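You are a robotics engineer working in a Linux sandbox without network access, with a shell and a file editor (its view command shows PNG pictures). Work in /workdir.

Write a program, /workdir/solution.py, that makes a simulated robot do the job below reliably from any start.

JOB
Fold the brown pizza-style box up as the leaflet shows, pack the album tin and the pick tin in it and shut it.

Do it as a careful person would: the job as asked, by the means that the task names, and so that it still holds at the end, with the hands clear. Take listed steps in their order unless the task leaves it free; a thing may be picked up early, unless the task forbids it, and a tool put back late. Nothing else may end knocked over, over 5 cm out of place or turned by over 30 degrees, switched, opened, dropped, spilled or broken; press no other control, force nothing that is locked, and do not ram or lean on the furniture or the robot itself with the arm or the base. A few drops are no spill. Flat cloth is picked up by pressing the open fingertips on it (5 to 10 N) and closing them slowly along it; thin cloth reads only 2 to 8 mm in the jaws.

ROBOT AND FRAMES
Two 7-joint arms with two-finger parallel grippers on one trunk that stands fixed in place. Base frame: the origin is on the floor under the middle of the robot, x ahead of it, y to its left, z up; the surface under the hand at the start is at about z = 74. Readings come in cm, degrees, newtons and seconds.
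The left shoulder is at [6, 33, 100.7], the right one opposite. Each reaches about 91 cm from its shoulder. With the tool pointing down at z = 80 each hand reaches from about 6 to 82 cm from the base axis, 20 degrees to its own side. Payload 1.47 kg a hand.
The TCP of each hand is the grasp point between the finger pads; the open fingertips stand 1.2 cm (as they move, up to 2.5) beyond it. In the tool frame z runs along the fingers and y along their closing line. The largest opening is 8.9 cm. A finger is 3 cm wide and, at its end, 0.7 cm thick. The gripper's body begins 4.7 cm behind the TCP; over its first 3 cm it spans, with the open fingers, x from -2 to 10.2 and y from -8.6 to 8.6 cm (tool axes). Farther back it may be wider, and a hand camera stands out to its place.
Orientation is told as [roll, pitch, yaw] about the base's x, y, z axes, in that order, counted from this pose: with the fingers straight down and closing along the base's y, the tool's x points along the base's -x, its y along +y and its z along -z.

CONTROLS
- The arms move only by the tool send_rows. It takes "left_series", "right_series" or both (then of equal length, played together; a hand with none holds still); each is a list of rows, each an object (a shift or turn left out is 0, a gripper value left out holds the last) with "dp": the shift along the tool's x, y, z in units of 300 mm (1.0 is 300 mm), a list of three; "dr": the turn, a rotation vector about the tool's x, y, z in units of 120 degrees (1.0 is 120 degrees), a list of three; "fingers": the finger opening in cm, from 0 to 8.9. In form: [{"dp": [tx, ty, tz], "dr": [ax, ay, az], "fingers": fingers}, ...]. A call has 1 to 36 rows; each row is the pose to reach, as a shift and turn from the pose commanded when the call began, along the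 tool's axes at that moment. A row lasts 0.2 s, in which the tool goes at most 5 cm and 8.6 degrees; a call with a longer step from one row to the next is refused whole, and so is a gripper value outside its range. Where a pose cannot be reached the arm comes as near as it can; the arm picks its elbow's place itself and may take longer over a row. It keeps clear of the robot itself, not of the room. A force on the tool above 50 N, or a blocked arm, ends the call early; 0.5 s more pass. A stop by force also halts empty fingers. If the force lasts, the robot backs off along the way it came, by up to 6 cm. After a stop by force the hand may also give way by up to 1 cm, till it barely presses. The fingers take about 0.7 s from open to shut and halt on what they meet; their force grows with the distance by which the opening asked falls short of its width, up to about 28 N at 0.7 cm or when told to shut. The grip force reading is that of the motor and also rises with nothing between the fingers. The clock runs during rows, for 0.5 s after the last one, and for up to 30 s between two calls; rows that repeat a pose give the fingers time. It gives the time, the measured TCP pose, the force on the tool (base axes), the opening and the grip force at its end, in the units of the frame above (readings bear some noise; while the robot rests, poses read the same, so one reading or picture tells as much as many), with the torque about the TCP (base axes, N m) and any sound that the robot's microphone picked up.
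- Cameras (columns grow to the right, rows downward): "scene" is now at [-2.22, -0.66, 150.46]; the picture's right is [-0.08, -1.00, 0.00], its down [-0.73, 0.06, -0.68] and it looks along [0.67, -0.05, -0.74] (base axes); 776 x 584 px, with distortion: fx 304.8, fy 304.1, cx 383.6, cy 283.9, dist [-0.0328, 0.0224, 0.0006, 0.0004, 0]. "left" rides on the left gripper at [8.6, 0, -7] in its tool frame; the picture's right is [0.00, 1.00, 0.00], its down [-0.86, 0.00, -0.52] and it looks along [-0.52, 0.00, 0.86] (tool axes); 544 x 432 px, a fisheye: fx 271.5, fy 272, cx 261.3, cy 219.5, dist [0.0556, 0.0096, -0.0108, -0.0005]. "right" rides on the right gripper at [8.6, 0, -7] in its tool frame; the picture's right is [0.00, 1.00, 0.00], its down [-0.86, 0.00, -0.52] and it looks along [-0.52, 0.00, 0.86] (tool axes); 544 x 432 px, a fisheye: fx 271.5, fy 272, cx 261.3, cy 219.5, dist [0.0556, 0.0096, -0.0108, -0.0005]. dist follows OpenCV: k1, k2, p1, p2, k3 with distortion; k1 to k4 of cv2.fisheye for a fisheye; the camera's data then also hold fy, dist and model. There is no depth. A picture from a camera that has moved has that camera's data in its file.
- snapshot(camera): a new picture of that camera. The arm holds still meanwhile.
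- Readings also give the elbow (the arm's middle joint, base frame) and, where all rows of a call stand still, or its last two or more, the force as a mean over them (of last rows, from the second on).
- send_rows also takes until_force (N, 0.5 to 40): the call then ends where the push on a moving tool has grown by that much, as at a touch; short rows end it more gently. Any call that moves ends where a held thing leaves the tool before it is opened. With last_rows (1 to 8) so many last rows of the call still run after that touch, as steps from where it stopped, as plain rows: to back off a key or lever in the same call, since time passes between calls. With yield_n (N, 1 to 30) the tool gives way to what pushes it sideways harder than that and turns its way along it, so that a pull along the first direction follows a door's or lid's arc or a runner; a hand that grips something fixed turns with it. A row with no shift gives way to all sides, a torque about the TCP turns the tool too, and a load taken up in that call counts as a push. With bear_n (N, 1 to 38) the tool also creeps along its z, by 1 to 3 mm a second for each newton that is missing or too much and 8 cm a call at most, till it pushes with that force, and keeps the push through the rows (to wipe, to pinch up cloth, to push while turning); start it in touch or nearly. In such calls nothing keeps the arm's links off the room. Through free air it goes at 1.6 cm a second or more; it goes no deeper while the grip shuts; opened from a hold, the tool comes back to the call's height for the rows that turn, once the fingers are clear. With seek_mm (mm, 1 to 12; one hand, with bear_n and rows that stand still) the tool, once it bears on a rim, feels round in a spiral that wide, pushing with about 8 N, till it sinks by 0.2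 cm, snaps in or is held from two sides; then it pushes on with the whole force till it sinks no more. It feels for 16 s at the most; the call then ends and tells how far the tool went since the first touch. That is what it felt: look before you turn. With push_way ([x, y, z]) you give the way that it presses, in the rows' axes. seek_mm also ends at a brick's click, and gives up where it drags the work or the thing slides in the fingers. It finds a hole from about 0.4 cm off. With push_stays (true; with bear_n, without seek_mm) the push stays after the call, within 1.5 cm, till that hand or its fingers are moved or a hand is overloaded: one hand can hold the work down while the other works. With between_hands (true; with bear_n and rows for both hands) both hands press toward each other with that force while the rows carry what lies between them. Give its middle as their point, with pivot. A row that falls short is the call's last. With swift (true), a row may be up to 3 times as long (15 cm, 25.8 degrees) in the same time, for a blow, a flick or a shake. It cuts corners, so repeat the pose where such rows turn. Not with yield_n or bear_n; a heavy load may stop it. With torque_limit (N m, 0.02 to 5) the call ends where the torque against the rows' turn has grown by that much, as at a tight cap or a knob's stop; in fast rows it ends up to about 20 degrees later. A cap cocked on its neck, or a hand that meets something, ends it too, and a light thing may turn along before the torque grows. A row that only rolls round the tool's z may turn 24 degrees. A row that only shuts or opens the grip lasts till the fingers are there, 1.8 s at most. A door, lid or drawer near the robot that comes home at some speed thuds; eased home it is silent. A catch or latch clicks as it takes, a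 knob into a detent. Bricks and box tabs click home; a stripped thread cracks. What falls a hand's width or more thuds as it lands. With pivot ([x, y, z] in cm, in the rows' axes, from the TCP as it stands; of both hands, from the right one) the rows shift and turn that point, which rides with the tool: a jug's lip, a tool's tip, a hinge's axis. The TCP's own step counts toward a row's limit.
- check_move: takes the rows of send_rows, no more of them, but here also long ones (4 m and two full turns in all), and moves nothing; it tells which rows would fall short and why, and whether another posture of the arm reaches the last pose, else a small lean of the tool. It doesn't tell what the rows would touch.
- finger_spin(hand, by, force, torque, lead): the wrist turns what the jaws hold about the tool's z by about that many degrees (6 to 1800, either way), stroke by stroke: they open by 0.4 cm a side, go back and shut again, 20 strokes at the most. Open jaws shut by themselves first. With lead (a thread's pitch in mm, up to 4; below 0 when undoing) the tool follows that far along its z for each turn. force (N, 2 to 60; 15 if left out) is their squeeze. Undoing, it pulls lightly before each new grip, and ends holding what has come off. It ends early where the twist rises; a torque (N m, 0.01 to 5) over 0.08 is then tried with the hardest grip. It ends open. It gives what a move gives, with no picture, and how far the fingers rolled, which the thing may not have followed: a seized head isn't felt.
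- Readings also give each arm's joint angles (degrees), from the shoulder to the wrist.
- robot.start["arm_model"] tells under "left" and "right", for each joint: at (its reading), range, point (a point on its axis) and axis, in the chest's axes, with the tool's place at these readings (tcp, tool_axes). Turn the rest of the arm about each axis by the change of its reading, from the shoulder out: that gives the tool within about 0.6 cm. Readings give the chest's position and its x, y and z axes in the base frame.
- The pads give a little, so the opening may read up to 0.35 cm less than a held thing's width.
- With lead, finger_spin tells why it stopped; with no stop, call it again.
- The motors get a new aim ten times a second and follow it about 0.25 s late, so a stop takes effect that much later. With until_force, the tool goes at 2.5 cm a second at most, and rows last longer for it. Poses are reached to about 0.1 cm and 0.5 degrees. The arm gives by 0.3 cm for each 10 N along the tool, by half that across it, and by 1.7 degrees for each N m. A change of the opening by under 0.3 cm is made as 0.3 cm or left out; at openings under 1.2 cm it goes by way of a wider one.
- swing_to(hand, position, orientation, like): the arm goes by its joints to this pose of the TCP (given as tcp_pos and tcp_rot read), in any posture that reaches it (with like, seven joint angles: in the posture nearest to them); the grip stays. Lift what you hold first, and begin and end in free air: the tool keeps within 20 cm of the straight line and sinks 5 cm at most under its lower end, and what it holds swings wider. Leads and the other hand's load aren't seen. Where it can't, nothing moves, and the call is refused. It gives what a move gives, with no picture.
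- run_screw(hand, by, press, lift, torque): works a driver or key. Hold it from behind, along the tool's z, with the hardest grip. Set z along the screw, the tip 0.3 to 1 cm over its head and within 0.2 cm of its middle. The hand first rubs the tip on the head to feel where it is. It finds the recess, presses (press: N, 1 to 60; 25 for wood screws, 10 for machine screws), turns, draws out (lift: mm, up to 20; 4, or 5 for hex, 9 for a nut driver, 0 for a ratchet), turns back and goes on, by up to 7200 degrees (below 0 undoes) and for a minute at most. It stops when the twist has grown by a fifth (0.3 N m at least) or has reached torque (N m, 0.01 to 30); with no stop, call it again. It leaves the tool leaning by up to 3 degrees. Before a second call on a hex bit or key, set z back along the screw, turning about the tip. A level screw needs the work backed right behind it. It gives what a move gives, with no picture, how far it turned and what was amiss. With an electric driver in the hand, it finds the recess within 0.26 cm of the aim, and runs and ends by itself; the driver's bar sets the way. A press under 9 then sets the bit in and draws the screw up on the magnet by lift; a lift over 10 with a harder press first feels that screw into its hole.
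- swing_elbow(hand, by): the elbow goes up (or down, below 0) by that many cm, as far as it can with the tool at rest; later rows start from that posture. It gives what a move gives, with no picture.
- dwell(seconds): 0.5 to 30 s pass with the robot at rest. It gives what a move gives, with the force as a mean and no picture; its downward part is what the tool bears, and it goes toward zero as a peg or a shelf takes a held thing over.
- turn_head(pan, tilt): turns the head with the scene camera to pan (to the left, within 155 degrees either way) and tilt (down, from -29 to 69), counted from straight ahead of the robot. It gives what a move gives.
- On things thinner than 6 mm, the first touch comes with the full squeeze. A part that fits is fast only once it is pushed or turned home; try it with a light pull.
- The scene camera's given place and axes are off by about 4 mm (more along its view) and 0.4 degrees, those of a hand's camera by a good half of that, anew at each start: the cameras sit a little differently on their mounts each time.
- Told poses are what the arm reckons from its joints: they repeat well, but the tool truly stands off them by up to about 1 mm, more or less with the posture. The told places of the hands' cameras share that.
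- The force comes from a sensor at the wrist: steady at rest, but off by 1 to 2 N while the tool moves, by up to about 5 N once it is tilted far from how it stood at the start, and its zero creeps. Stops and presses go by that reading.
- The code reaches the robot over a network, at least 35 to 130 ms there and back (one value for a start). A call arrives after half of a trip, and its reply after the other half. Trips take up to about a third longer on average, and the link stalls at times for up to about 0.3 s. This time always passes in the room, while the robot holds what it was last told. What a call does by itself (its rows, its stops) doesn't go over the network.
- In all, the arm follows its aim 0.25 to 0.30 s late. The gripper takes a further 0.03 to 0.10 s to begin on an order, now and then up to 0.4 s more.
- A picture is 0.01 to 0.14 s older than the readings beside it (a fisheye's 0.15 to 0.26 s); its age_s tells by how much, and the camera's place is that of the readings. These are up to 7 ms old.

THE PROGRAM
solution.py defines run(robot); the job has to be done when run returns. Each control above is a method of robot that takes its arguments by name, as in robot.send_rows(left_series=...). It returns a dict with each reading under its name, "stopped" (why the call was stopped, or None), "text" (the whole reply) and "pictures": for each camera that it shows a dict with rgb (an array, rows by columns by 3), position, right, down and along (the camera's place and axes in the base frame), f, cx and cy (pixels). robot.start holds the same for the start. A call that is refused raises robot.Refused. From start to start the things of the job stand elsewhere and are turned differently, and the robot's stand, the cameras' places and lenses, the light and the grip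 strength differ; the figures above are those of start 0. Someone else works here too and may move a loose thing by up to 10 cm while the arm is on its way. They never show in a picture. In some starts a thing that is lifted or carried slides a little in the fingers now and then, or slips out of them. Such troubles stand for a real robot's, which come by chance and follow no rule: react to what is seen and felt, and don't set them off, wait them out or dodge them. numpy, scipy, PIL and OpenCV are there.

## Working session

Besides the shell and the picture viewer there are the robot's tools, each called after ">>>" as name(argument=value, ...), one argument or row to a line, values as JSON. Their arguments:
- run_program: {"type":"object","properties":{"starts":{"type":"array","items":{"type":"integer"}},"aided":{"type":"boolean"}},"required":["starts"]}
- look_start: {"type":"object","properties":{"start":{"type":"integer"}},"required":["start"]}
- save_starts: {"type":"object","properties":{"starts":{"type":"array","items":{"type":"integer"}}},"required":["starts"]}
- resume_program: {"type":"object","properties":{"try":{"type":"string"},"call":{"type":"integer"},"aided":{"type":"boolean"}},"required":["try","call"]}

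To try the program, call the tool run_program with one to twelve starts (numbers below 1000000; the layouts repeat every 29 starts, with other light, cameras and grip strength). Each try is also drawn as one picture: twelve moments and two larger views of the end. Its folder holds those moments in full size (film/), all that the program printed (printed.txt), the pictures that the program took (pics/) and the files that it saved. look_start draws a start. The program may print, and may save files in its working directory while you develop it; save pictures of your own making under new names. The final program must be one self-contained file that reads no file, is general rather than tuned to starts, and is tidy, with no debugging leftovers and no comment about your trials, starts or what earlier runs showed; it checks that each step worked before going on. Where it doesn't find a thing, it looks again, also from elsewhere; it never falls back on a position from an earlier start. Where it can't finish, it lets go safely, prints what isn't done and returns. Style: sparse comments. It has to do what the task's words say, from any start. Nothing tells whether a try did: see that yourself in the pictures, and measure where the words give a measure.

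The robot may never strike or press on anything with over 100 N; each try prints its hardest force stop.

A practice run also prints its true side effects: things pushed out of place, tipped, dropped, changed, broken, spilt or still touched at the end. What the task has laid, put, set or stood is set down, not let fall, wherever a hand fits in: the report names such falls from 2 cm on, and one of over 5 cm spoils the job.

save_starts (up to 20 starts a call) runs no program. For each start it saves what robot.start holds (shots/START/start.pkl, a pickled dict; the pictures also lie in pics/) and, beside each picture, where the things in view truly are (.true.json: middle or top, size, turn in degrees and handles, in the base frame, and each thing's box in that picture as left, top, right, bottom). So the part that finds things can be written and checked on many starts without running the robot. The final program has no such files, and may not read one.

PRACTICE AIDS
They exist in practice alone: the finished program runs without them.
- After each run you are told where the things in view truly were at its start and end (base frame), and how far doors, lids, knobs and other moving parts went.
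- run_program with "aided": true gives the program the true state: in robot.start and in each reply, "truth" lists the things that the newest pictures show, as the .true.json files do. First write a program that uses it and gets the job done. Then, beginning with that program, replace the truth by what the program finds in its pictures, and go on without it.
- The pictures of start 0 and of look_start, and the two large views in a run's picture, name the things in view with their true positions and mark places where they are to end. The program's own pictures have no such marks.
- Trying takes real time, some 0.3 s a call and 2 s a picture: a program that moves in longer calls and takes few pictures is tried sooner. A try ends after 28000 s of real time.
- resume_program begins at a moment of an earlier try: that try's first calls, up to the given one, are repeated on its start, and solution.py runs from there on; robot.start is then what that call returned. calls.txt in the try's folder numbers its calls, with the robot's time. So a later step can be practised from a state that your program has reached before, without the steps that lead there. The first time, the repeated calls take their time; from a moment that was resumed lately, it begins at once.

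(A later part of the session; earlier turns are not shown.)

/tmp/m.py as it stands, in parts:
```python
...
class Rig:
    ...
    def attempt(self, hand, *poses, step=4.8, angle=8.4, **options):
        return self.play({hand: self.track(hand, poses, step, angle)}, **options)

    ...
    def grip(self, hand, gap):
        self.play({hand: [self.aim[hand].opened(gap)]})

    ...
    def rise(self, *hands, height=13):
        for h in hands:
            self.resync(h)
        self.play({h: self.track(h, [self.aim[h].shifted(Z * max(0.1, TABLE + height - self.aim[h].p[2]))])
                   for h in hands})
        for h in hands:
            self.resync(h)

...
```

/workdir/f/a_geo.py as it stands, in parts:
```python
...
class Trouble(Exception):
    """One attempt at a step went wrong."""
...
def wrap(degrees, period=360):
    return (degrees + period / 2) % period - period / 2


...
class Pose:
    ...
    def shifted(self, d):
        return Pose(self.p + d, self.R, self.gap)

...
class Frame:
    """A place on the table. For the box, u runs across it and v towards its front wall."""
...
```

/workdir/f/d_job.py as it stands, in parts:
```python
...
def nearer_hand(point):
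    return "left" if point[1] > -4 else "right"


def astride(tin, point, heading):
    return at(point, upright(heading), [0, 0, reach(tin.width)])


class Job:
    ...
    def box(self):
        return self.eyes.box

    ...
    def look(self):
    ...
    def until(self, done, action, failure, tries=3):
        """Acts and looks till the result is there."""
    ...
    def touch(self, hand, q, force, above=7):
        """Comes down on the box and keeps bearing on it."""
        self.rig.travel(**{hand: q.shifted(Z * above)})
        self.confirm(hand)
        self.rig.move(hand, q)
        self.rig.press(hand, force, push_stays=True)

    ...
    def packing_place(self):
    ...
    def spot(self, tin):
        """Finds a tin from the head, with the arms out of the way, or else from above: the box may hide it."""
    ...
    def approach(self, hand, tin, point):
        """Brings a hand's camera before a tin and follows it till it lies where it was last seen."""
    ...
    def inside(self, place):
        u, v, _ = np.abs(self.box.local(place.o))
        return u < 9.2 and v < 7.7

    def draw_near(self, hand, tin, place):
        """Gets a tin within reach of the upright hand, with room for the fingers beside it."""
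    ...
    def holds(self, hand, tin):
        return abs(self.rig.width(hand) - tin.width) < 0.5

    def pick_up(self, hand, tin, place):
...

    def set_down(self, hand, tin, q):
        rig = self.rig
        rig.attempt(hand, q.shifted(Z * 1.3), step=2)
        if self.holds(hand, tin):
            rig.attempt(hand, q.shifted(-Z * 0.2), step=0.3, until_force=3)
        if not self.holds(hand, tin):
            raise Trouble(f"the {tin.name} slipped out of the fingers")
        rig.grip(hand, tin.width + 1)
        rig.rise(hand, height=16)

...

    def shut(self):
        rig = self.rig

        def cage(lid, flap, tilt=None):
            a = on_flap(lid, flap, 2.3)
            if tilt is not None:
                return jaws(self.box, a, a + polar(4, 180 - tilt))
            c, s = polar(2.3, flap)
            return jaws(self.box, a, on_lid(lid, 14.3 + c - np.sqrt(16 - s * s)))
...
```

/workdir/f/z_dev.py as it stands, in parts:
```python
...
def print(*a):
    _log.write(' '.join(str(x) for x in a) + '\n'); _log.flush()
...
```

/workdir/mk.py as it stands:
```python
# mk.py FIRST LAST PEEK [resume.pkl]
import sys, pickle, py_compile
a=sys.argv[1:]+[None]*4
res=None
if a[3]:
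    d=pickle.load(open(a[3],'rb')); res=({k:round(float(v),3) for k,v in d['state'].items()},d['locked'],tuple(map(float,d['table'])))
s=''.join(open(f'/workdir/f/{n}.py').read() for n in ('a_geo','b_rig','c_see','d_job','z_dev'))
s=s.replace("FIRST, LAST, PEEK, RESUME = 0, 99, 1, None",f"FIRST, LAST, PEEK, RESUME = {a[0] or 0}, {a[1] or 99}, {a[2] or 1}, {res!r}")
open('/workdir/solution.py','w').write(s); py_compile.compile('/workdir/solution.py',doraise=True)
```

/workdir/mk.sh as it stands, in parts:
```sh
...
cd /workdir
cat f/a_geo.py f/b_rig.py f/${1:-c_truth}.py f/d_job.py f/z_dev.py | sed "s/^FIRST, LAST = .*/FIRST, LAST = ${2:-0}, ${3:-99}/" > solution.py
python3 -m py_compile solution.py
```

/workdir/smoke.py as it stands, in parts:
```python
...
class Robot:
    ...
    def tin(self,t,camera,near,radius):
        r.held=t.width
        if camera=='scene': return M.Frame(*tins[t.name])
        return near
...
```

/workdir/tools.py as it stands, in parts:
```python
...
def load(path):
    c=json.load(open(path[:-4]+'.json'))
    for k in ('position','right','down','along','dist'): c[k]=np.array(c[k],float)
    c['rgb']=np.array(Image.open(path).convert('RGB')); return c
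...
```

```bash
cd /workdir; grep -l "where it was" runs/*/log.txt; grep -h "looking again" runs/0[45]*/log.txt | sort | uniq -c; for d in runs/049* runs/050* runs/054*; do echo $d $(grep -m1 "album tin scene" $d/log.txt | sed 's/.*\] \[/[/' ) $(grep -m1 "pick tin scene" $d/log.txt | sed 's/.*\] \[/[/') $(grep -m2 "look[0-9]" $d/log.txt | cut -d' ' -f4-6); done; cat runs/054_start85/printed.txt | tail -5
```

```text
      3 the album tin was lost on the way; looking again
      1 the left hand can't get to its place; looking again
      1 the right hand was stopped: stopped in row 4 (right hand): the force on the tool passed its limit at 50 N (the readings are from after the stop); the commanded pose is now the measured one; looking again
      1 the right hand was stopped: stopped in row 4 (right hand): the force on the tool passed its limit at 67 N (the readings are from after the stop); the commanded pose is now the measured one; looking again
      1 the right hand was stopped: stopped in row 4 (right hand): the force on the tool passed its limit at 70 N (the readings are from after the stop); the commanded pose is now the measured one; looking again
runs/049_start59 64.1 -13.9 -169.9 48.1 -12.9 179.1
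runs/049_start60 [ 81.2 -17.9 74.9 1. ] [ 82.3 -29.4 74.8 -151. ] 60.4 -25.0 0.5 51.2 -13.0 -4.2
runs/049_start63 [83.8 16.9 74.9 34. ] [ 72. -16.8 74.8 -112. ] 59.1 8.6 -18.6 50.1 -0.9 -0.7
runs/049_start67 62.0 -2.6 0.4 50.8 -4.4 -0.6
runs/049_start78 [612] tin42 album tin scene None [81.5 -3. 74.9 -3. ] 56.7 -7.6 178.2 47.2 -10.2 177.9
runs/049_start83 [ 74.2 33.5 74.9 -129. ] [ 75.8 10.1 74.8 -137. ] 49.2 14.4 -18.2 44.9 -0.3 0.3
runs/050_start107 [81.5 -3. 74.9 -3. ] [81.2 7.8 74.8 76. ] 57.0 -7.8 178.0 46.7 -10.1 177.2
runs/050_start66 [ 81.5 11.6 74.9 -82. ] [ 80.9 -15.5 74.8 15. ] 54.1 -2.3 165.3 46.7 -8.6 176.8
runs/050_start70 [ 82.2 2.8 74.9 105. ] [ 82.9 -19. 74.8 115. ] 61.1 1.3 1.7 50.5 -3.5 -0.2
runs/050_start72 [80.7 13.2 74.9 0. ] [ 82.7 -7.7 74.8 -82. ] 60.3 -5.7 -170.2 47.6 -11.0 177.4
runs/050_start88 63.8 -13.9 -170.0 48.0 -16.6 179.2
runs/050_start96 [ 82.2 7. 74.9 -105. ] [ 81.8 -6.2 74.8 -146. ] 61.8 -2.5 0.6 50.8 -4.4 -0.8
runs/054_start117 [ 81.9 -5.7 74.9 -106. ] [ 81.4 -29.2 74.8 108. ] 63.8 -13.9 -169.8 48.2 -16.4 178.4
runs/054_start76 [ 72. -0.4 74.9 -59. ] [ 83. -18.5 74.8 -120. ] 63.4 -25.4 -31.2 53.4 -11.2 -11.1
runs/054_start79 [ 73.2 8.1 74.9 -120. ] [ 80.8 -24.2 74.8 57. ] 59.9 -16.1 -5.1 50.7 -7.1 -3.1
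runs/054_start84 [74.2 6. 74.9 22. ] [ 76.6 -5.3 74.8 107. ] 58.1 -16.3 37.0 47.6 -7.0 11.2
runs/054_start85 [ 79.3 -11.1 74.9 -37. ] 57.2 -9.0 167.7 46.8 -9.8 175.6
runs/054_start86 [81.5 -2.5 74.9 30. ] [ 83.1 -25.4 74.8 45. ] 60.8 -21.6 179.1 47.5 -17.8 179.1
```

```bash
cd /workdir; python3 - <<'E'
s=open('f/d_job.py').read()
a=s.index("    def set_down(self"); b=s.index("    def shut(self):")
new='''    def put_in(self, hand, tin, place):
        """Carries the held tin low, takes it over the far wall and sets it down by touch."""
        def over(u, z):
            return astride(tin, self.box(u, v, z), self.box.yaw + np.copysign(90, wrap(place.yaw, 180)))

        rig, (u, v) = self.rig, tin.berth
        way = [] if self.inside(place) else [over(15.5, 2.8), over(15.5, 6.7), over(4, 6.7)]
        rig.attempt(hand, rig.aim[hand].shifted(Z * 2.5), *way, over(u, 4), step=2.5)
        if self.holds(hand, tin):
            rig.attempt(hand, over(u, 1.6), *rig.between_rows, step=0.5, until_force=3)
        if not self.holds(hand, tin):
            raise Trouble(f"the {tin.name} slipped out of the fingers")
        rig.grip(hand, tin.width + 1)
        rig.rise(hand, height=16)
        return self.eyes.tin(tin, hand, Frame(*self.box(u, v)[:2], 0), 6)

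    def pack(self, tin):
        def packed():
            return seen is not None and np.linalg.norm(seen.o - self.box(*tin.berth)) < 1.5

        def fetch(_):
            nonlocal seen
            seen = None
            self.packing_place()
            found = self.spot(tin).o
            hand = nearer_hand(found)
            place = self.draw_near(hand, tin, self.approach(hand, tin, found))
            self.pick_up(hand, tin, place)
            seen = self.put_in(hand, tin, place)

        seen = None
        self.until(packed, fetch, f"the {tin.name} doesn't get into the box", 6)

'''.replace("over(u, 1.6), *rig.between_rows, step=0.5","over(u, 0.0), step=0.35")
s=s[:a]+new+s[b:]
open('f/d_job.py','w').write(s)
E
python3 smoke.py; sed -n '/def put_in/,/def pack/p' f/d_job.py
```

```text
ok 273 calls 498 s
ok 289 calls 522 s
    def put_in(self, hand, tin, place):
        """Carries the held tin low, takes it over the far wall and sets it down by touch."""
        def over(u, z):
            return astride(tin, self.box(u, v, z), self.box.yaw + np.copysign(90, wrap(place.yaw, 180)))

        rig, (u, v) = self.rig, tin.berth
        way = [] if self.inside(place) else [over(15.5, 2.8), over(15.5, 6.7), over(4, 6.7)]
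        rig.attempt(hand, rig.aim[hand].shifted(Z * 2.5), *way, over(u, 4), step=2.5)
        if self.holds(hand, tin):
            rig.attempt(hand, over(u, 0.0), step=0.35, until_force=3)
        if not self.holds(hand, tin):
            raise Trouble(f"the {tin.name} slipped out of the fingers")
        rig.grip(hand, tin.width + 1)
        rig.rise(hand, height=16)
        return self.eyes.tin(tin, hand, Frame(*self.box(u, v)[:2], 0), 6)

    def pack(self, tin):
```

```bash
cd /workdir; python3 - <<'E'
s=open('f/d_job.py').read()
s=s.replace('''        rig.attempt(hand, rig.aim[hand].shifted(Z * 2.5), *way, over(u, 4), step=2.5)
        if self.holds(hand, tin):
            rig.attempt(hand, over(u, 0.0), step=0.35, until_force=3)
''','''        if rig.attempt(hand, rig.aim[hand].shifted(Z * 2.5), *way, over(u, 4), step=2.5):
            raise Trouble(f"the {tin.name} was lost on the way")
        if self.holds(hand, tin):
            rig.attempt(hand, over(u, 0.0), step=0.35, until_force=3)
''')
open('f/d_job.py','w').write(s)
E
python3 smoke.py && python3 mk.py 0 99 1
```

```text
ok 273 calls 498 s
ok 289 calls 522 s
```

>>> run_program(
  starts=[119,120,122,123,126,127,129],
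  aided=true,
)

```text
start 119: the program ran to its end; ended at 742 s after 408 calls; force stops 0; side effects: none; picture: runs/058_start119/film.png
truly, at the start (base frame, cm): brown pizza-style box middle [61.3, 4.5, 74.1], turned 175.0 degrees; album tin middle [81.9, 6.1, 74.9], turned 75.0 degrees; brown pizza-style box inside top [61.3, 4.3, 74.3], turned 175.0 degrees; pick tin middle [81.7, -4.9, 74.8], turned 71.0 degrees; brown pizza-style box right lid wing middle [48.9, -15.0, 74.1], turned to 0.0 degrees (shut 90.0, open 0.0); brown pizza-style box right back ear middle [48.7, -4.7, 74.1], turned to 0.0 degrees (shut 90.0, open 0.0); brown pizza-style box lid middle [59.7, -15.5, 74.1], turned to 0.0 degrees (shut 90.0, open 0.0); brown pizza-style box lid flap middle [58.9, -24.9, 74.1], turned to 0.0 degrees (shut 90.0, open 0.0); brown pizza-style box right front ear middle [50.4, 15.7, 74.1], turned to -0.0 degrees (shut 90.0, open 0.0); brown pizza-style box back wall middle [60.5, -5.8, 74.1], turned to -0.0 degrees (shut 90.0, open 0.0); brown pizza-style box right side middle [49.5, 5.5, 74.1], turned to 0.0 degrees (shut 90.0, open 0.0); brown pizza-style box wall top middle [62.4, 17.8, 74.1], turned to -0.0 degrees (shut 90.0, open 0.0); brown pizza-style box front wall middle [62.1, 14.8, 74.1], turned to -0.0 degrees (shut 90.0, open 0.0); brown pizza-style box inner wall middle [62.6, 20.7, 74.1], turned to -0.0 degrees (shut 90.0, open 0.0); brown pizza-style box left lid wing middle [70.3, -16.7, 74.1], turned to 0.0 degrees (shut 90.0, open 0.0); brown pizza-style box left back ear middle [72.2, -6.7, 74.1], turned to 0.0 degrees (shut 90.0, open 0.0)
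truly, at the end (base frame, cm): brown pizza-style box middle [50.9, 0.1, 74.1], turned -180.0 degrees; brown pizza-style box wall top middle [50.9, 7.4, 79.5], turned to 89.3 degrees (shut 90.0, open 0.0); brown pizza-style box lid flap middle [50.9, 6.6, 77.1], turned to 86.9 degrees (shut 90.0, open 0.0); brown pizza-style box front wall middle [50.9, 7.7, 76.8], turned to 89.5 degrees (shut 90.0, open 0.0); brown pizza-style box inner wall middle [50.9, 7.0, 76.8], turned to 89.9 degrees (shut 90.0, open 0.0); brown pizza-style box lid middle [50.9, -0.7, 79.4], turned to 92.8 degrees (shut 90.0, open 0.0); brown pizza-style box left front ear middle [57.1, 7.4, 76.8], turned to 89.6 degrees (shut 90.0, open 0.0); brown pizza-style box left lid wing middle [59.5, -0.3, 77.4], turned to 93.0 degrees (shut 90.0, open 0.0); brown pizza-style box right lid wing middle [42.3, -0.4, 77.4], turned to 94.5 degrees (shut 90.0, open 0.0); brown pizza-style box back wall middle [50.9, -7.7, 76.8], turned to 87.7 degrees (shut 90.0, open 0.0); brown pizza-style box left side middle [60.0, 0.1, 76.8], turned to 90.5 degrees (shut 90.0, open 0.0); brown pizza-style box right side middle [41.8, 0.0, 76.8], turned to 91.1 degrees (shut 90.0, open 0.0); brown pizza-style box left back ear middle [57.1, -7.3, 76.8], turned to 89.5 degrees (shut 90.0, open 0.0); mallet stick middle [75.8, 27.6, 75.9], turned -90.0 degrees; mallet stick middle [75.8, 32.5, 75.9], turned -90.0 degrees; stick rest middle [75.8, 30.0, 75.0], turned -90.0 degrees
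truly, parts that move: brown pizza-style box right lid wing turns from 90 (shut) to 0 (open) degrees: 0 at the start, 0 to 162 on the way, 94.5 at the end; brown pizza-style box right back ear turns from 90 (shut) to 0 (open) degrees: 0 at the start, -3.4 to 159.1 on the way, 89.5 at the end; brown pizza-style box lid turns from 90 (shut) to 0 (open) degrees: 0 at the start, -0.1 to 92.8 on the way, 92.8 at the end; brown pizza-style box lid flap turns from 90 (shut) to 0 (open) degrees: 0 at the start, 0 to 106.5 on the way, 86.9 at the end; brown pizza-style box right front ear turns from 90 (shut) to 0 (open) degrees: -0 at the start, -3.4 to 143 on the way, 89.6 at the end; brown pizza-style box back wall turns from 90 (shut) to 0 (open) degrees: -0 at the start, -0.1 to 90.5 on the way, 87.7 at the end; brown pizza-style box right side turns from 90 (shut) to 0 (open) degrees: 0 at the start, 0 to 136.2 on the way, 91.1 at the end; brown pizza-style box wall top turns from 90 (shut) to 0 (open) degrees: -0 at the start, -0 to 109.3 on the way, 89.3 at the end

start 120: the program ran to its end; ended at 760 s after 422 calls; force stops 0; side effects: none; picture: runs/058_start120/film.png
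truly, at the start (base frame, cm): brown pizza-style box middle [59.3, -16.6, 74.1], turned 170.0 degrees; album tin middle [79.6, 2.9, 74.9], turned 77.0 degrees; brown pizza-style box inside top [59.3, -16.8, 74.3], turned 170.0 degrees; pick tin middle [82.7, -14.6, 74.8], turned 39.0 degrees; brown pizza-style box right back ear middle [45.9, -24.5, 74.1], turned to 0.0 degrees (shut 90.0, open 0.0); brown pizza-style box right lid wing middle [45.1, -34.8, 74.1], turned to 0.0 degrees (shut 90.0, open 0.0); brown pizza-style box back wall middle [57.4, -26.7, 74.1], turned to -0.0 degrees (shut 90.0, open 0.0); brown pizza-style box right side middle [47.7, -14.5, 74.1], turned to 0.0 degrees (shut 90.0, open 0.0); brown pizza-style box lid middle [55.7, -36.4, 74.1], turned to 0.0 degrees (shut 90.0, open 0.0); brown pizza-style box right front ear middle [49.6, -4.4, 74.1], turned to -0.0 degrees (shut 90.0, open 0.0); brown pizza-style box lid flap middle [54.0, -45.6, 74.1], turned to 0.0 degrees (shut 90.0, open 0.0); brown pizza-style box left back ear middle [69.1, -28.8, 74.1], turned to 0.0 degrees (shut 90.0, open 0.0); brown pizza-style box left lid wing middle [66.2, -38.6, 74.1], turned to 0.0 degrees (shut 90.0, open 0.0); brown pizza-style box front wall middle [61.2, -6.4, 74.1], turned to -0.0 degrees (shut 90.0, open 0.0); brown pizza-style box left side middle [70.9, -18.7, 74.1], turned to 0.0 degrees (shut 90.0, open 0.0); brown pizza-style box wall top middle [61.7, -3.5, 74.1], turned to -0.0 degrees (shut 90.0, open 0.0)
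truly, at the end (base frame, cm): brown pizza-style box middle [50.9, 0.3, 74.1], turned 180.0 degrees; brown pizza-style box wall top middle [51.0, 7.6, 79.5], turned to 89.9 degrees (shut 90.0, open 0.0); brown pizza-style box front wall middle [51.0, 8.0, 76.8], turned to 89.5 degrees (shut 90.0, open 0.0); brown pizza-style box lid flap middle [51.0, 6.8, 77.1], turned to 86.8 degrees (shut 90.0, open 0.0); brown pizza-style box inner wall middle [51.0, 7.2, 76.8], turned to 89.3 degrees (shut 90.0, open 0.0); brown pizza-style box lid middle [50.9, -0.4, 79.4], turned to 93.0 degrees (shut 90.0, open 0.0); brown pizza-style box left front ear middle [57.2, 7.6, 76.8], turned to 89.6 degrees (shut 90.0, open 0.0); brown pizza-style box left lid wing middle [59.5, -0.1, 77.3], turned to 94.0 degrees (shut 90.0, open 0.0); brown pizza-style box right lid wing middle [42.4, -0.1, 77.3], turned to 95.1 degrees (shut 90.0, open 0.0); brown pizza-style box back wall middle [50.9, -7.5, 76.8], turned to 87.7 degrees (shut 90.0, open 0.0); brown pizza-style box left side middle [60.1, 0.3, 76.8], turned to 90.4 degrees (shut 90.0, open 0.0); brown pizza-style box right side middle [41.8, 0.3, 76.8], turned to 91.1 degrees (shut 90.0, open 0.0); brown pizza-style box left back ear middle [57.1, -7.1, 76.8], turned to 89.5 degrees (shut 90.0, open 0.0); mallet stick middle [75.8, 27.6, 75.9], turned -90.0 degrees; mallet stick middle [75.8, 32.4, 75.9], turned -90.0 degrees; stick rest middle [75.8, 30.0, 75.0], turned -90.0 degrees
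truly, parts that move: brown pizza-style box right back ear turns from 90 (shut) to 0 (open) degrees: 0 at the start, -3 to 159.7 on the way, 89.5 at the end; brown pizza-style box right lid wing turns from 90 (shut) to 0 (open) degrees: 0 at the start, 0 to 162.9 on the way, 95.1 at the end; brown pizza-style box back wall turns from 90 (shut) to 0 (open) degrees: -0 at the start, -0.8 to 90.6 on the way, 87.7 at the end; brown pizza-style box right side turns from 90 (shut) to 0 (open) degrees: 0 at the start, 0 to 136 on the way, 91.1 at the end; brown pizza-style box lid turns from 90 (shut) to 0 (open) degrees: 0 at the start, -0.2 to 93 on the way, 93 at the end; brown pizza-style box right front ear turns from 90 (shut) to 0 (open) degrees: -0 at the start, -3 to 142.3 on the way, 89.6 at the end; brown pizza-style box lid flap turns from 90 (shut) to 0 (open) degrees: 0 at the start, 0 to 110.2 on the way, 86.8 at the end; brown pizza-style box left back ear turns from 90 (shut) to 0 (open) degrees: 0 at the start, -5.4 to 162.2 on the way, 89.5 at the end

start 122: the program ran to its end; ended at 731 s after 405 calls; force stops 0; side effects: none; picture: runs/058_start122/film.png
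truly, at the start (base frame, cm): brown pizza-style box middle [58.1, -1.9, 74.1], turned -163.0 degrees; album tin middle [76.3, 19.7, 74.9], turned 56.0 degrees; brown pizza-style box inside top [58.1, -2.1, 74.3], turned -163.0 degrees; pick tin middle [78.2, 7.2, 74.8], turned -119.0 degrees; brown pizza-style box right back ear middle [49.7, -15.1, 74.1], turned to 0.0 degrees (shut 90.0, open 0.0); brown pizza-style box right lid wing middle [53.7, -24.6, 74.1], turned to 0.0 degrees (shut 90.0, open 0.0); brown pizza-style box back wall middle [61.1, -11.8, 74.1], turned to -0.0 degrees (shut 90.0, open 0.0); brown pizza-style box lid middle [63.9, -21.2, 74.1], turned to 0.0 degrees (shut 90.0, open 0.0); brown pizza-style box right side middle [46.8, -5.3, 74.1], turned to 0.0 degrees (shut 90.0, open 0.0); brown pizza-style box lid flap middle [66.6, -30.1, 74.1], turned to 0.0 degrees (shut 90.0, open 0.0); brown pizza-style box left lid wing middle [74.2, -18.4, 74.1], turned to 0.0 degrees (shut 90.0, open 0.0); brown pizza-style box left back ear middle [72.3, -8.3, 74.1], turned to 0.0 degrees (shut 90.0, open 0.0); brown pizza-style box right front ear middle [43.8, 4.5, 74.1], turned to -0.0 degrees (shut 90.0, open 0.0); brown pizza-style box front wall middle [55.1, 8.0, 74.1], turned to -0.0 degrees (shut 90.0, open 0.0); brown pizza-style box left side middle [69.4, 1.5, 74.1], turned to 0.0 degrees (shut 90.0, open 0.0); brown pizza-style box inner wall middle [53.4, 13.7, 74.1], turned to -0.0 degrees (shut 90.0, open 0.0)
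truly, at the end (base frame, cm): brown pizza-style box middle [50.5, 0.4, 74.1], turned -180.0 degrees; brown pizza-style box wall top middle [50.5, 7.7, 79.5], turned to 88.9 degrees (shut 90.0, open 0.0); brown pizza-style box lid flap middle [50.5, 6.9, 77.7], turned to 88.7 degrees (shut 90.0, open 0.0); brown pizza-style box front wall middle [50.5, 8.1, 76.8], turned to 89.5 degrees (shut 90.0, open 0.0); brown pizza-style box inner wall middle [50.5, 7.3, 76.9], turned to 90.3 degrees (shut 90.0, open 0.0); brown pizza-style box lid middle [50.5, -0.4, 79.7], turned to 90.8 degrees (shut 90.0, open 0.0); brown pizza-style box left front ear middle [56.7, 7.7, 76.8], turned to 89.6 degrees (shut 90.0, open 0.0); brown pizza-style box left lid wing middle [59.1, 0.1, 77.6], turned to 92.4 degrees (shut 90.0, open 0.0); brown pizza-style box right lid wing middle [41.9, 0.0, 77.6], turned to 92.8 degrees (shut 90.0, open 0.0); brown pizza-style box back wall middle [50.6, -7.4, 76.8], turned to 87.5 degrees (shut 90.0, open 0.0); brown pizza-style box left side middle [59.6, 0.4, 76.8], turned to 90.7 degrees (shut 90.0, open 0.0); brown pizza-style box right side middle [41.4, 0.3, 76.8], turned to 91.1 degrees (shut 90.0, open 0.0); brown pizza-style box left back ear middle [56.8, -6.9, 76.8], turned to 89.6 degrees (shut 90.0, open 0.0); mallet stick middle [75.8, 37.6, 75.9], turned -90.0 degrees; mallet stick middle [75.8, 42.5, 75.9], turned -90.0 degrees; stick rest middle [75.8, 40.0, 75.0], turned -90.0 degrees
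truly, parts that move: brown pizza-style box right back ear turns from 90 (shut) to 0 (open) degrees: 0 at the start, -0.7 to 156.7 on the way, 89.5 at the end; brown pizza-style box right lid wing turns from 90 (shut) to 0 (open) degrees: 0 at the start, 0 to 158.6 on the way, 92.8 at the end; brown pizza-style box back wall turns from 90 (shut) to 0 (open) degrees: -0 at the start, -0.2 to 90.5 on the way, 87.5 at the end; brown pizza-style box lid turns from 90 (shut) to 0 (open) degrees: 0 at the start, -0.1 to 90.8 on the way, 90.8 at the end; brown pizza-style box right side turns from 90 (shut) to 0 (open) degrees: 0 at the start, 0 to 134.6 on the way, 91.1 at the end; brown pizza-style box lid flap turns from 90 (shut) to 0 (open) degrees: 0 at the start, 0 to 111 on the way, 88.7 at the end; brown pizza-style box left lid wing turns from 90 (shut) to 0 (open) degrees: 0 at the start, 0 to 158.6 on the way, 92.4 at the end; brown pizza-style box left back ear turns from 90 (shut) to 0 (open) degrees: 0 at the start, -1.1 to 165.6 on the way, 89.6 at the end

start 123: the program ran to its end; ended at 764 s after 412 calls; force stops 0; side effects: none; picture: runs/058_start123/film.png
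truly, at the start (base frame, cm): brown pizza-style box middle [62.6, -21.5, 74.1], turned 176.0 degrees; album tin middle [76.5, 1.9, 74.9], turned -112.0 degrees; brown pizza-style box inside top [62.6, -21.7, 74.3], turned 176.0 degrees; pick tin middle [82.4, -25.9, 74.8], turned -25.0 degrees; brown pizza-style box right back ear middle [50.1, -30.9, 74.1], turned to 0.0 degrees (shut 90.0, open 0.0); brown pizza-style box right lid wing middle [50.4, -41.1, 74.1], turned to 0.0 degrees (shut 90.0, open 0.0); brown pizza-style box right side middle [50.8, -20.7, 74.1], turned to -0.0 degrees (shut 90.0, open 0.0); brown pizza-style box back wall middle [61.8, -31.8, 74.1], turned to -0.0 degrees (shut 90.0, open 0.0); brown pizza-style box lid middle [61.1, -41.6, 74.1], turned to 0.0 degrees (shut 90.0, open 0.0); brown pizza-style box lid flap middle [60.4, -50.9, 74.1], turned to 0.0 degrees (shut 90.0, open 0.0); brown pizza-style box right front ear middle [51.6, -10.4, 74.1], turned to -0.0 degrees (shut 90.0, open 0.0); mallet head middle [64.3, 37.5, 75.1], turned 90.0 degrees; brown pizza-style box left lid wing middle [71.8, -42.7, 74.1], turned to 0.0 degrees (shut 90.0, open 0.0); brown pizza-style box front wall middle [63.4, -11.2, 74.1], turned to -0.0 degrees (shut 90.0, open 0.0); brown pizza-style box left back ear middle [73.6, -32.6, 74.1], turned to 0.0 degrees (shut 90.0, open 0.0); green resonator tube middle [69.8, 40.8, 76.4], turned 90.0 degrees
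truly, at the end (base frame, cm): brown pizza-style box middle [50.7, 0.4, 74.1], turned -180.0 degrees; brown pizza-style box wall top middle [50.6, 7.7, 79.5], turned to 89.6 degrees (shut 90.0, open 0.0); brown pizza-style box lid flap middle [50.6, 6.9, 77.1], turned to 86.8 degrees (shut 90.0, open 0.0); brown pizza-style box front wall middle [50.6, 8.1, 76.8], turned to 89.5 degrees (shut 90.0, open 0.0); brown pizza-style box inner wall middle [50.6, 7.4, 76.8], turned to 89.6 degrees (shut 90.0, open 0.0); brown pizza-style box lid middle [50.7, -0.3, 79.4], turned to 93.0 degrees (shut 90.0, open 0.0); brown pizza-style box left front ear middle [56.8, 7.8, 76.8], turned to 89.6 degrees (shut 90.0, open 0.0); brown pizza-style box left lid wing middle [59.3, 0.0, 77.3], turned to 92.7 degrees (shut 90.0, open 0.0); brown pizza-style box right lid wing middle [42.1, -0.1, 77.3], turned to 93.0 degrees (shut 90.0, open 0.0); brown pizza-style box back wall middle [50.7, -7.4, 76.8], turned to 87.7 degrees (shut 90.0, open 0.0); brown pizza-style box right side middle [41.6, 0.3, 76.8], turned to 91.1 degrees (shut 90.0, open 0.0); brown pizza-style box left side middle [59.8, 0.4, 76.8], turned to 90.7 degrees (shut 90.0, open 0.0); brown pizza-style box left back ear middle [56.9, -6.9, 76.8], turned to 89.5 degrees (shut 90.0, open 0.0); mallet stick middle [75.8, 22.6, 75.9], turned -90.0 degrees; mallet stick middle [75.8, 27.5, 75.9], turned -90.0 degrees; mallet head middle [64.3, 37.5, 75.1], turned 90.0 degrees
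truly, parts that move: brown pizza-style box right back ear turns from 90 (shut) to 0 (open) degrees: 0 at the start, -4.1 to 159.2 on the way, 89.5 at the end; brown pizza-style box right lid wing turns from 90 (shut) to 0 (open) degrees: 0 at the start, 0 to 159.2 on the way, 93 at the end; brown pizza-style box right side turns from 90 (shut) to 0 (open) degrees: -0 at the start, -0 to 136.6 on the way, 91.1 at the end; brown pizza-style box back wall turns from 90 (shut) to 0 (open) degrees: -0 at the start, -0.2 to 90.5 on the way, 87.7 at the end; brown pizza-style box lid turns from 90 (shut) to 0 (open) degrees: 0 at the start, -0.1 to 93 on the way, 93 at the end; brown pizza-style box lid flap turns from 90 (shut) to 0 (open) degrees: 0 at the start, 0 to 107.4 on the way, 86.8 at the end; brown pizza-style box right front ear turns from 90 (shut) to 0 (open) degrees: -0 at the start, -4.2 to 142 on the way, 89.6 at the end; brown pizza-style box left lid wing turns from 90 (shut) to 0 (open) degrees: 0 at the start, 0 to 159 on the way, 92.7 at the end

start 126: the program ran to its end; ended at 750 s after 423 calls; force stops 0; side effects: none; picture: runs/058_start126/film.png
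truly, at the start (base frame, cm): brown pizza-style box middle [61.1, 16.5, 74.1], turned -168.0 degrees; album tin middle [82.0, 14.4, 74.9], turned -86.0 degrees; brown pizza-style box inside top [61.1, 16.3, 74.3], turned -168.0 degrees; pick tin middle [84.4, 2.9, 74.8], turned -90.0 degrees; brown pizza-style box right lid wing middle [55.0, -5.8, 74.1], turned to 0.0 degrees (shut 90.0, open 0.0); brown pizza-style box inner wall middle [57.6, 32.4, 74.1], turned to -0.0 degrees (shut 90.0, open 0.0); brown pizza-style box right front ear middle [47.4, 24.0, 74.1], turned to -0.0 degrees (shut 90.0, open 0.0); brown pizza-style box wall top middle [58.3, 29.5, 74.1], turned to -0.0 degrees (shut 90.0, open 0.0); brown pizza-style box right back ear middle [51.8, 3.9, 74.1], turned to 0.0 degrees (shut 90.0, open 0.0); brown pizza-style box front wall middle [58.9, 26.6, 74.1], turned to -0.0 degrees (shut 90.0, open 0.0); brown pizza-style box lid middle [65.4, -3.2, 74.1], turned to 0.0 degrees (shut 90.0, open 0.0); mallet head middle [64.3, 52.5, 75.1], turned 90.0 degrees; brown pizza-style box lid flap middle [67.4, -12.3, 74.1], turned to 0.0 degrees (shut 90.0, open 0.0); brown pizza-style box right side middle [49.6, 14.0, 74.1], turned to -0.0 degrees (shut 90.0, open 0.0); brown pizza-style box back wall middle [63.3, 6.4, 74.1], turned to -0.0 degrees (shut 90.0, open 0.0); mallet head middle [69.8, 49.5, 75.1], turned 90.0 degrees
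truly, at the end (base frame, cm): brown pizza-style box middle [50.9, 0.3, 74.1], turned -179.0 degrees; brown pizza-style box wall top middle [50.8, 7.6, 79.5], turned to 88.7 degrees (shut 90.0, open 0.0); brown pizza-style box lid flap middle [50.8, 6.8, 77.1], turned to 87.0 degrees (shut 90.0, open 0.0); brown pizza-style box front wall middle [50.8, 7.9, 76.8], turned to 89.5 degrees (shut 90.0, open 0.0); brown pizza-style box inner wall middle [50.8, 7.2, 76.9], turned to 90.5 degrees (shut 90.0, open 0.0); brown pizza-style box lid middle [50.9, -0.5, 79.4], turned to 92.8 degrees (shut 90.0, open 0.0); brown pizza-style box left front ear middle [57.0, 7.7, 76.8], turned to 89.6 degrees (shut 90.0, open 0.0); brown pizza-style box left lid wing middle [59.5, -0.1, 77.4], turned to 93.1 degrees (shut 90.0, open 0.0); brown pizza-style box right lid wing middle [42.3, -0.2, 77.4], turned to 93.9 degrees (shut 90.0, open 0.0); brown pizza-style box back wall middle [50.9, -7.5, 76.8], turned to 87.7 degrees (shut 90.0, open 0.0); brown pizza-style box left side middle [60.0, 0.3, 76.8], turned to 90.5 degrees (shut 90.0, open 0.0); brown pizza-style box right side middle [41.8, 0.2, 76.8], turned to 91.1 degrees (shut 90.0, open 0.0); brown pizza-style box left back ear middle [57.1, -7.0, 76.8], turned to 89.5 degrees (shut 90.0, open 0.0); mallet stick middle [75.8, 37.6, 75.9], turned -90.0 degrees; mallet stick middle [75.8, 42.4, 75.9], turned -90.0 degrees; stick rest middle [75.8, 40.0, 75.0], turned -90.0 degrees
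truly, parts that move: brown pizza-style box right lid wing turns from 90 (shut) to 0 (open) degrees: 0 at the start, 0 to 161.1 on the way, 93.9 at the end; brown pizza-style box inner wall turns from 90 (shut) to 0 (open) degrees: -0 at the start, -0 to 110.7 on the way, 90.5 at the end; brown pizza-style box right front ear turns from 90 (shut) to 0 (open) degrees: -0 at the start, -3 to 141.7 on the way, 89.6 at the end; brown pizza-style box wall top turns from 90 (shut) to 0 (open) degrees: -0 at the start, -0 to 108.4 on the way, 88.7 at the end; brown pizza-style box right back ear turns from 90 (shut) to 0 (open) degrees: 0 at the start, -3 to 159.9 on the way, 89.5 at the end; brown pizza-style box front wall turns from 90 (shut) to 0 (open) degrees: -0 at the start, -0 to 90.5 on the way, 89.5 at the end; brown pizza-style box lid turns from 90 (shut) to 0 (open) degrees: 0 at the start, -0.1 to 92.8 on the way, 92.8 at the end; brown pizza-style box lid flap turns from 90 (shut) to 0 (open) degrees: 0 at the start, 0 to 104.1 on the way, 87 at the end

start 127: the program ran to its end; ended at 705 s after 403 calls; force stops 0; side effects: none; picture: runs/058_start127/film.png
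truly, at the start (base frame, cm): brown pizza-style box middle [56.8, -1.6, 74.1], turned -175.0 degrees; album tin middle [81.5, 1.3, 74.9], turned -128.0 degrees; brown pizza-style box inside top [56.9, -1.8, 74.3], turned -175.0 degrees; pick tin middle [80.3, -9.5, 74.8], turned -124.0 degrees; brown pizza-style box inner wall middle [55.5, 14.6, 74.1], turned to -0.0 degrees (shut 90.0, open 0.0); brown pizza-style box wall top middle [55.7, 11.7, 74.1], turned to -0.0 degrees (shut 90.0, open 0.0); brown pizza-style box right front ear middle [44.2, 7.6, 74.1], turned to -0.0 degrees (shut 90.0, open 0.0); brown pizza-style box front wall middle [56.0, 8.7, 74.1], turned to -0.0 degrees (shut 90.0, open 0.0); brown pizza-style box left front ear middle [67.7, 9.6, 74.1], turned to -0.0 degrees (shut 90.0, open 0.0); mallet stick middle [75.8, 27.6, 75.9], turned -90.0 degrees; mallet head middle [64.3, 42.5, 75.1], turned 90.0 degrees; brown pizza-style box right side middle [45.1, -2.6, 74.1], turned to 0.0 degrees (shut 90.0, open 0.0); brown pizza-style box right back ear middle [45.9, -12.8, 74.1], turned to 0.0 degrees (shut 90.0, open 0.0); brown pizza-style box right lid wing middle [47.9, -22.9, 74.1], turned to 0.0 degrees (shut 90.0, open 0.0); mallet stick middle [75.8, 32.5, 75.9], turned -90.0 degrees; mallet head middle [69.8, 39.5, 75.1], turned 90.0 degrees
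truly, at the end (base frame, cm): brown pizza-style box middle [50.9, 0.4, 74.1], turned 180.0 degrees; brown pizza-style box wall top middle [50.9, 7.8, 79.5], turned to 89.9 degrees (shut 90.0, open 0.0); brown pizza-style box lid flap middle [50.9, 6.9, 77.6], turned to 88.5 degrees (shut 90.0, open 0.0); brown pizza-style box front wall middle [50.9, 8.1, 76.8], turned to 89.5 degrees (shut 90.0, open 0.0); brown pizza-style box inner wall middle [50.9, 7.4, 76.8], turned to 89.4 degrees (shut 90.0, open 0.0); brown pizza-style box lid middle [50.9, -0.3, 79.6], turned to 91.1 degrees (shut 90.0, open 0.0); brown pizza-style box left front ear middle [57.1, 7.7, 76.8], turned to 89.6 degrees (shut 90.0, open 0.0); brown pizza-style box right lid wing middle [42.3, 0.1, 77.6], turned to 94.1 degrees (shut 90.0, open 0.0); brown pizza-style box left lid wing middle [59.4, 0.0, 77.6], turned to 93.7 degrees (shut 90.0, open 0.0); brown pizza-style box back wall middle [50.8, -7.4, 76.8], turned to 87.5 degrees (shut 90.0, open 0.0); brown pizza-style box right side middle [41.8, 0.4, 76.8], turned to 91.1 degrees (shut 90.0, open 0.0); brown pizza-style box left side middle [60.0, 0.4, 76.8], turned to 90.6 degrees (shut 90.0, open 0.0); brown pizza-style box left back ear middle [57.0, -7.0, 76.8], turned to 89.5 degrees (shut 90.0, open 0.0); mallet stick middle [75.8, 27.6, 75.9], turned -90.0 degrees; mallet stick middle [75.8, 32.5, 75.9], turned -90.0 degrees; stick rest middle [75.8, 30.0, 75.0], turned -90.0 degrees
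truly, parts that move: brown pizza-style box inner wall turns from 90 (shut) to 0 (open) degrees: -0 at the start, -0 to 109.9 on the way, 89.4 at the end; brown pizza-style box wall top turns from 90 (shut) to 0 (open) degrees: -0 at the start, -0 to 111.2 on the way, 89.9 at the end; brown pizza-style box right front ear turns from 90 (shut) to 0 (open) degrees: -0 at the start, -0.7 to 141.3 on the way, 89.6 at the end; brown pizza-style box front wall turns from 90 (shut) to 0 (open) degrees: -0 at the start, -0 to 90.5 on the way, 89.5 at the end; brown pizza-style box left front ear turns from 90 (shut) to 0 (open) degrees: -0 at the start, -1.5 to 147.6 on the way, 89.6 at the end; brown pizza-style box right side turns from 90 (shut) to 0 (open) degrees: 0 at the start, 0 to 134.7 on the way, 91.1 at the end; brown pizza-style box right back ear turns from 90 (shut) to 0 (open) degrees: 0 at the start, -0.7 to 158.9 on the way, 89.5 at the end; brown pizza-style box right lid wing turns from 90 (shut) to 0 (open) degrees: 0 at the start, 0 to 161.2 on the way, 94.1 at the end

start 129: the program ran to its end; ended at 763 s after 405 calls; force stops 0; side effects: none; picture: runs/058_start129/film.png
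truly, at the start (base frame, cm): brown pizza-style box middle [61.5, -9.6, 74.1], turned -166.0 degrees; album tin middle [82.9, -2.2, 74.9], turned -90.0 degrees; brown pizza-style box inside top [61.5, -9.8, 74.3], turned -166.0 degrees; pick tin middle [82.2, -11.9, 74.8], turned 87.0 degrees; brown pizza-style box right back ear middle [52.5, -22.5, 74.1], turned to 0.0 degrees (shut 90.0, open 0.0); brown pizza-style box right side middle [50.0, -12.5, 74.1], turned to -0.0 degrees (shut 90.0, open 0.0); brown pizza-style box right lid wing middle [56.1, -32.1, 74.1], turned to 0.0 degrees (shut 90.0, open 0.0); brown pizza-style box inner wall middle [57.5, 6.1, 74.1], turned to -0.0 degrees (shut 90.0, open 0.0); brown pizza-style box right front ear middle [47.5, -2.6, 74.1], turned to -0.0 degrees (shut 90.0, open 0.0); brown pizza-style box wall top middle [58.2, 3.3, 74.1], turned to -0.0 degrees (shut 90.0, open 0.0); brown pizza-style box back wall middle [64.0, -19.6, 74.1], turned to -0.0 degrees (shut 90.0, open 0.0); brown pizza-style box front wall middle [58.9, 0.4, 74.1], turned to -0.0 degrees (shut 90.0, open 0.0); brown pizza-style box lid middle [66.4, -29.1, 74.1], turned to 0.0 degrees (shut 90.0, open 0.0); brown pizza-style box lid flap middle [68.7, -38.2, 74.1], turned to 0.0 degrees (shut 90.0, open 0.0); brown pizza-style box left front ear middle [70.4, 3.2, 74.1], turned to -0.0 degrees (shut 90.0, open 0.0); mallet stick middle [75.8, 22.6, 75.9], turned -90.0 degrees
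truly, at the end (base frame, cm): brown pizza-style box middle [50.3, 0.5, 74.1], turned -180.0 degrees; brown pizza-style box wall top middle [50.3, 7.8, 79.5], turned to 89.4 degrees (shut 90.0, open 0.0); brown pizza-style box lid flap middle [50.3, 7.0, 77.5], turned to 88.2 degrees (shut 90.0, open 0.0); brown pizza-style box front wall middle [50.3, 8.1, 76.8], turned to 89.5 degrees (shut 90.0, open 0.0); brown pizza-style box inner wall middle [50.3, 7.4, 76.8], turned to 89.8 degrees (shut 90.0, open 0.0); brown pizza-style box lid middle [50.3, -0.3, 79.6], turned to 91.4 degrees (shut 90.0, open 0.0); brown pizza-style box left front ear middle [56.5, 7.8, 76.8], turned to 89.6 degrees (shut 90.0, open 0.0); brown pizza-style box left lid wing middle [58.9, 0.1, 77.6], turned to 93.4 degrees (shut 90.0, open 0.0); brown pizza-style box right lid wing middle [41.7, 0.1, 77.6], turned to 94.2 degrees (shut 90.0, open 0.0); brown pizza-style box left side middle [59.4, 0.5, 76.8], turned to 90.5 degrees (shut 90.0, open 0.0); brown pizza-style box back wall middle [50.3, -7.3, 76.8], turned to 87.6 degrees (shut 90.0, open 0.0); brown pizza-style box right side middle [41.2, 0.4, 76.8], turned to 91.1 degrees (shut 90.0, open 0.0); brown pizza-style box left back ear middle [56.5, -6.9, 76.8], turned to 89.5 degrees (shut 90.0, open 0.0); mallet stick middle [75.8, 22.6, 75.9], turned -90.0 degrees; mallet stick middle [75.8, 27.5, 75.9], turned -90.0 degrees; mallet head middle [64.3, 37.5, 75.1], turned 90.0 degrees
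truly, parts that move: brown pizza-style box right back ear turns from 90 (shut) to 0 (open) degrees: 0 at the start, -3.4 to 158.1 on the way, 89.5 at the end; brown pizza-style box right side turns from 90 (shut) to 0 (open) degrees: -0 at the start, -0 to 136.2 on the way, 91.1 at the end; brown pizza-style box right lid wing turns from 90 (shut) to 0 (open) degrees: 0 at the start, 0 to 161.1 on the way, 94.2 at the end; brown pizza-style box inner wall turns from 90 (shut) to 0 (open) degrees: -0 at the start, -0 to 110.5 on the way, 89.8 at the end; brown pizza-style box right front ear turns from 90 (shut) to 0 (open) degrees: -0 at the start, -3.4 to 142.5 on the way, 89.6 at the end; brown pizza-style box wall top turns from 90 (shut) to 0 (open) degrees: -0 at the start, -0 to 111.1 on the way, 89.4 at the end; brown pizza-style box back wall turns from 90 (shut) to 0 (open) degrees: -0 at the start, -0.2 to 90.5 on the way, 87.6 at the end; brown pizza-style box front wall turns from 90 (shut) to 0 (open) degrees: -0 at the start, -0 to 90.5 on the way, 89.5 at the end
```

```bash
cd /workdir; cat > r.py <<'E'
# r.py prefix : only the notable events of each log
import sys,glob,re
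for a in sys.argv[1:]:
  for d in sorted(glob.glob(f'/workdir/runs/{a}*')):
    L=open(d+'/log.txt').read().splitlines(); out=[]; step='';looks={}; fmax={}
    for l in L:
        if 'STEP' in l: step=l.split()[2]; continue
        m=re.match(r'\s+\[\d+\] [lr] F\[(.*?)\]',l)
        if m: fmax[step]=max(fmax.get(step,0),sum(float(x)**2 for x in m[1].split(','))**.5); continue
        m=re.match(r'\[\d+\] look(\d+) q(\S+) (\S+ \S+ \S+) (\[.*?\])?(.*)',l)
        if m:
            looks[step]=looks.get(step,0)+1
            e=[abs(float(x)) for x in m[4][1:-1].split()] if m[4] else [0,0,0]
            if e[0]>.35 or e[1]>.35 or e[2]>1 or float(m[2])<.72: out.append(f'S{step} L{m[1]} q{m[2]} {m[4]}')
            continue
        if 'again' in l or 'FAILED' in l or 'None' in l or 'Lost' in l or 'Error' in l or 'limit' in l or 'False' in l or 'DONE' in l: out.append(f'S{step} '+l.strip()[:110])
        elif 'HEARD' in l: out.append(f'S{step} '+l.split('HEARD')[1].strip())
        elif 'STOP' in l and step in '5 8 9 10'.split() and ('changed' in l and step in ('5','10') or 'left the tool' in l and step in '89'): out.append(f'S{step} '+('touch' if 'changed' in l else 'slip'))
    print(d.split('/')[-1],'looks',' '.join(str(looks.get(str(i),0)) for i in range(11)),'|','; '.join(out),'| F',{k:round(v) for k,v in fmax.items() if v>14})
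E
python3 r.py 058; python3 - <<'E'
import glob,cv2,numpy as np
ims=[cv2.imread(sorted(glob.glob(d+'/film/*.png'))[-1]) for d in sorted(glob.glob('/workdir/runs/058*'))]
print([i.shape for i in ims])
ims=[i[int(i.shape[0]*.3):int(i.shape[0]*.72),int(i.shape[1]*.25):int(i.shape[1]*.75)] for i in ims]
ims+= [ims[0]*0]*(8-len(ims))
cv2.imwrite('/workdir/v.png',np.vstack([np.hstack(ims[:4]),np.hstack(ims[4:])]))
E
```

```text
058_start119 looks 1 3 3 2 2 2 4 1 2 1 1 | S5 click, click; S10 DONE | F {'5': 35}
058_start120 looks 1 3 3 2 3 2 4 1 2 1 1 | S5 click, click; S5 touch; S10 DONE | F {'5': 23}
058_start122 looks 1 2 3 2 2 2 4 1 2 1 1 | S1 L3 q0.79 [ 0.01 -0.41 -0.09]; S1 L4 q0.79 [-0.01 -0.4  -0.09]; S5 click, click; S10 DONE | F {'5': 28}
058_start123 looks 1 3 3 2 2 2 4 1 2 1 1 | S0 L2 q0.72 [ 0.16 -0.37 -0.21]; S1 L3 q0.64 [-0.09  0.41 -0.24]; S1 L4 q0.67 [-0.15  0.41  0.12]; S1 L5 q0.67 [-0.11  0.39  0.08]; S5 click, click; S10 DONE | F {'5': 33}
058_start126 looks 1 3 3 2 3 2 4 1 2 1 1 | S0 L2 q0.78 [ 0.36 -0.04  0.14]; S5 click, click; S10 DONE | F {'5': 34}
058_start127 looks 1 2 3 2 2 2 4 1 2 1 1 | S5 touch; S5 click, click; S5 touch; S10 DONE | F {'5': 21}
058_start129 looks 1 2 4 2 2 2 4 1 2 1 1 | S5 click, click; S10 DONE | F {'5': 33}
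[(400, 640, 3), (400, 640, 3), (400, 640, 3), (400, 640, 3), (400, 640, 3), (400, 640, 3), (400, 640, 3)]
```

View /workdir/v.png

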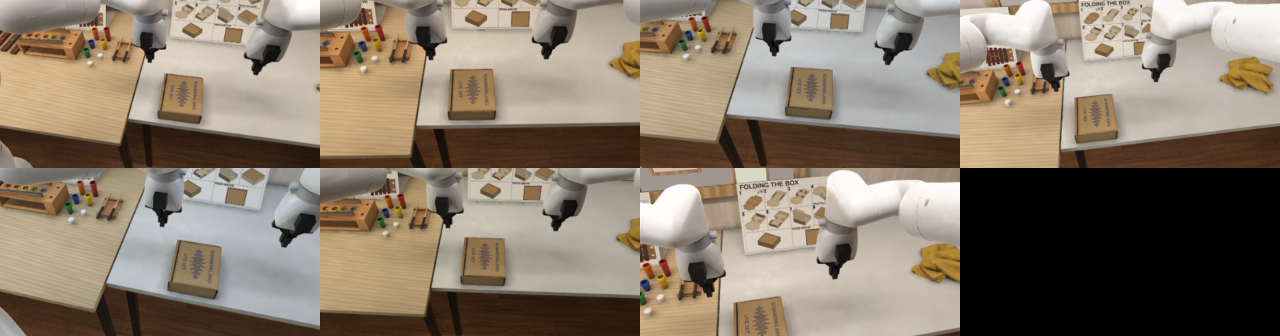

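```bash
cd /workdir; python3 - <<'E'
import pickle
for s in range(0,29,2):
    st=pickle.load(open(f'shots/{s}/start.pkl','rb'))
    print(s,[v for k,v in st.items() if 'head' in k],end='; ')
print([k for k in st])
E
tail -qn 2 runs/058*/log.txt | grep look | cut -c1-150; grep -h "l F" runs/058_start12[27]/log.txt | tail -4; python3 - <<'E'
import re
src=''.join(open(f'/workdir/f/{n}.py').read() for n in ('a_geo','b_rig','c_see','d_job'))
for n in set(re.findall(r'def (\w+)',src)+re.findall(r'^([A-Z_]+) =',src,re.M)+re.findall(r'self\.(\w+) =',src)):
    if len(re.findall(r'\b'+n+r'\b',src))<2: print('unused',n)
print([ (i,len(l)) for i,l in enumerate(src.splitlines()) if len(l)>120])
print(re.findall(r'.*\.force\(.*',src))
E
```

```text
0 [[-4.7, 47.5]]; 2 [[-21.5, 47.1]]; 4 [[-11.9, 48.7]]; 6 [[5.6, 49.7]]; 8 [[-13.3, 43.3]]; 10 [[11.3, 46.9]]; 12 [[-3.2, 47.4]]; 14 [[4.2, 48.6]]; 16 [[14.3, 50.9]]; 18 [[-10.0, 47.4]]; 20 [[-6.2, 48.6]]; 22 [[-12.0, 47.6]]; 24 [[-0.3, 56.7]]; 26 [[3.8, 41.6]]; 28 [[-12.0, 46.4]]; ['stopped', 'text', 'clock', 'left_tcp_pos', 'left_tcp_rot', 'left_wrist_force', 'left_wrist_torque', 'left_width', 'left_finger_force', 'left_joint angles', 'left_elbow', 'right_tcp_pos', 'right_tcp_rot', 'right_wrist_force', 'right_wrist_torque', 'right_width', 'right_finger_force', 'right_joint angles', 'right_elbow', 'chest position', 'chest axes', 'head pan, tilt', 'pictures', 'arm_model']
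[742] look50 q0.97 50.8 -0.0 0.3 [-0.15 -0.11  0.28] back=88(88) lid=91(93) flap=90(87) e+-=95(90) 
[760] look52 q0.95 51.0 0.3 0.1 [ 0.05 -0.04  0.1 ] back=88(88) lid=91(93) flap=90(87) e+-=95(90) 
[731] look49 q0.92 50.4 0.4 0.1 [-0.09  0.03 -0.47] back=88(88) lid=88(91) flap=90(89) 
[764] look50 q0.93 50.7 0.4 0.1 [-0.03 -0.   -0.45] back=88(88) lid=91(93) flap=90(87) 
[750] look52 q0.93 50.9 0.1 0.8 [-0.04 -0.2   0.25] back=89(88) lid=90(93) flap=90(87) e--=95(90) 
[704] look49 q0.96 50.8 0.4 -0.2 [-0.11  0.03 -0.24] back=88(88) lid=88(91) flap=90(88) e+-=95(90) 
[763] look50 q0.93 50.3 0.6 0.3 [-0.03  0.05  0.29] back=89(88) lid=87(91) flap=90(88) e+-=95(90) 
   [690] l F[0.1, -1.0, 0.7] w4.0 
   [691] l F[-0.3, -0.3, 1.8] w4.0 
   [692] l F[-0.1, 0.2, 0.7] w4.0 
   [692] l F[0.3, 0.5, 1.0] w4.0 
unused __call__
[(348, 123), (405, 136), (1165, 123), (1187, 137)]
[]
```

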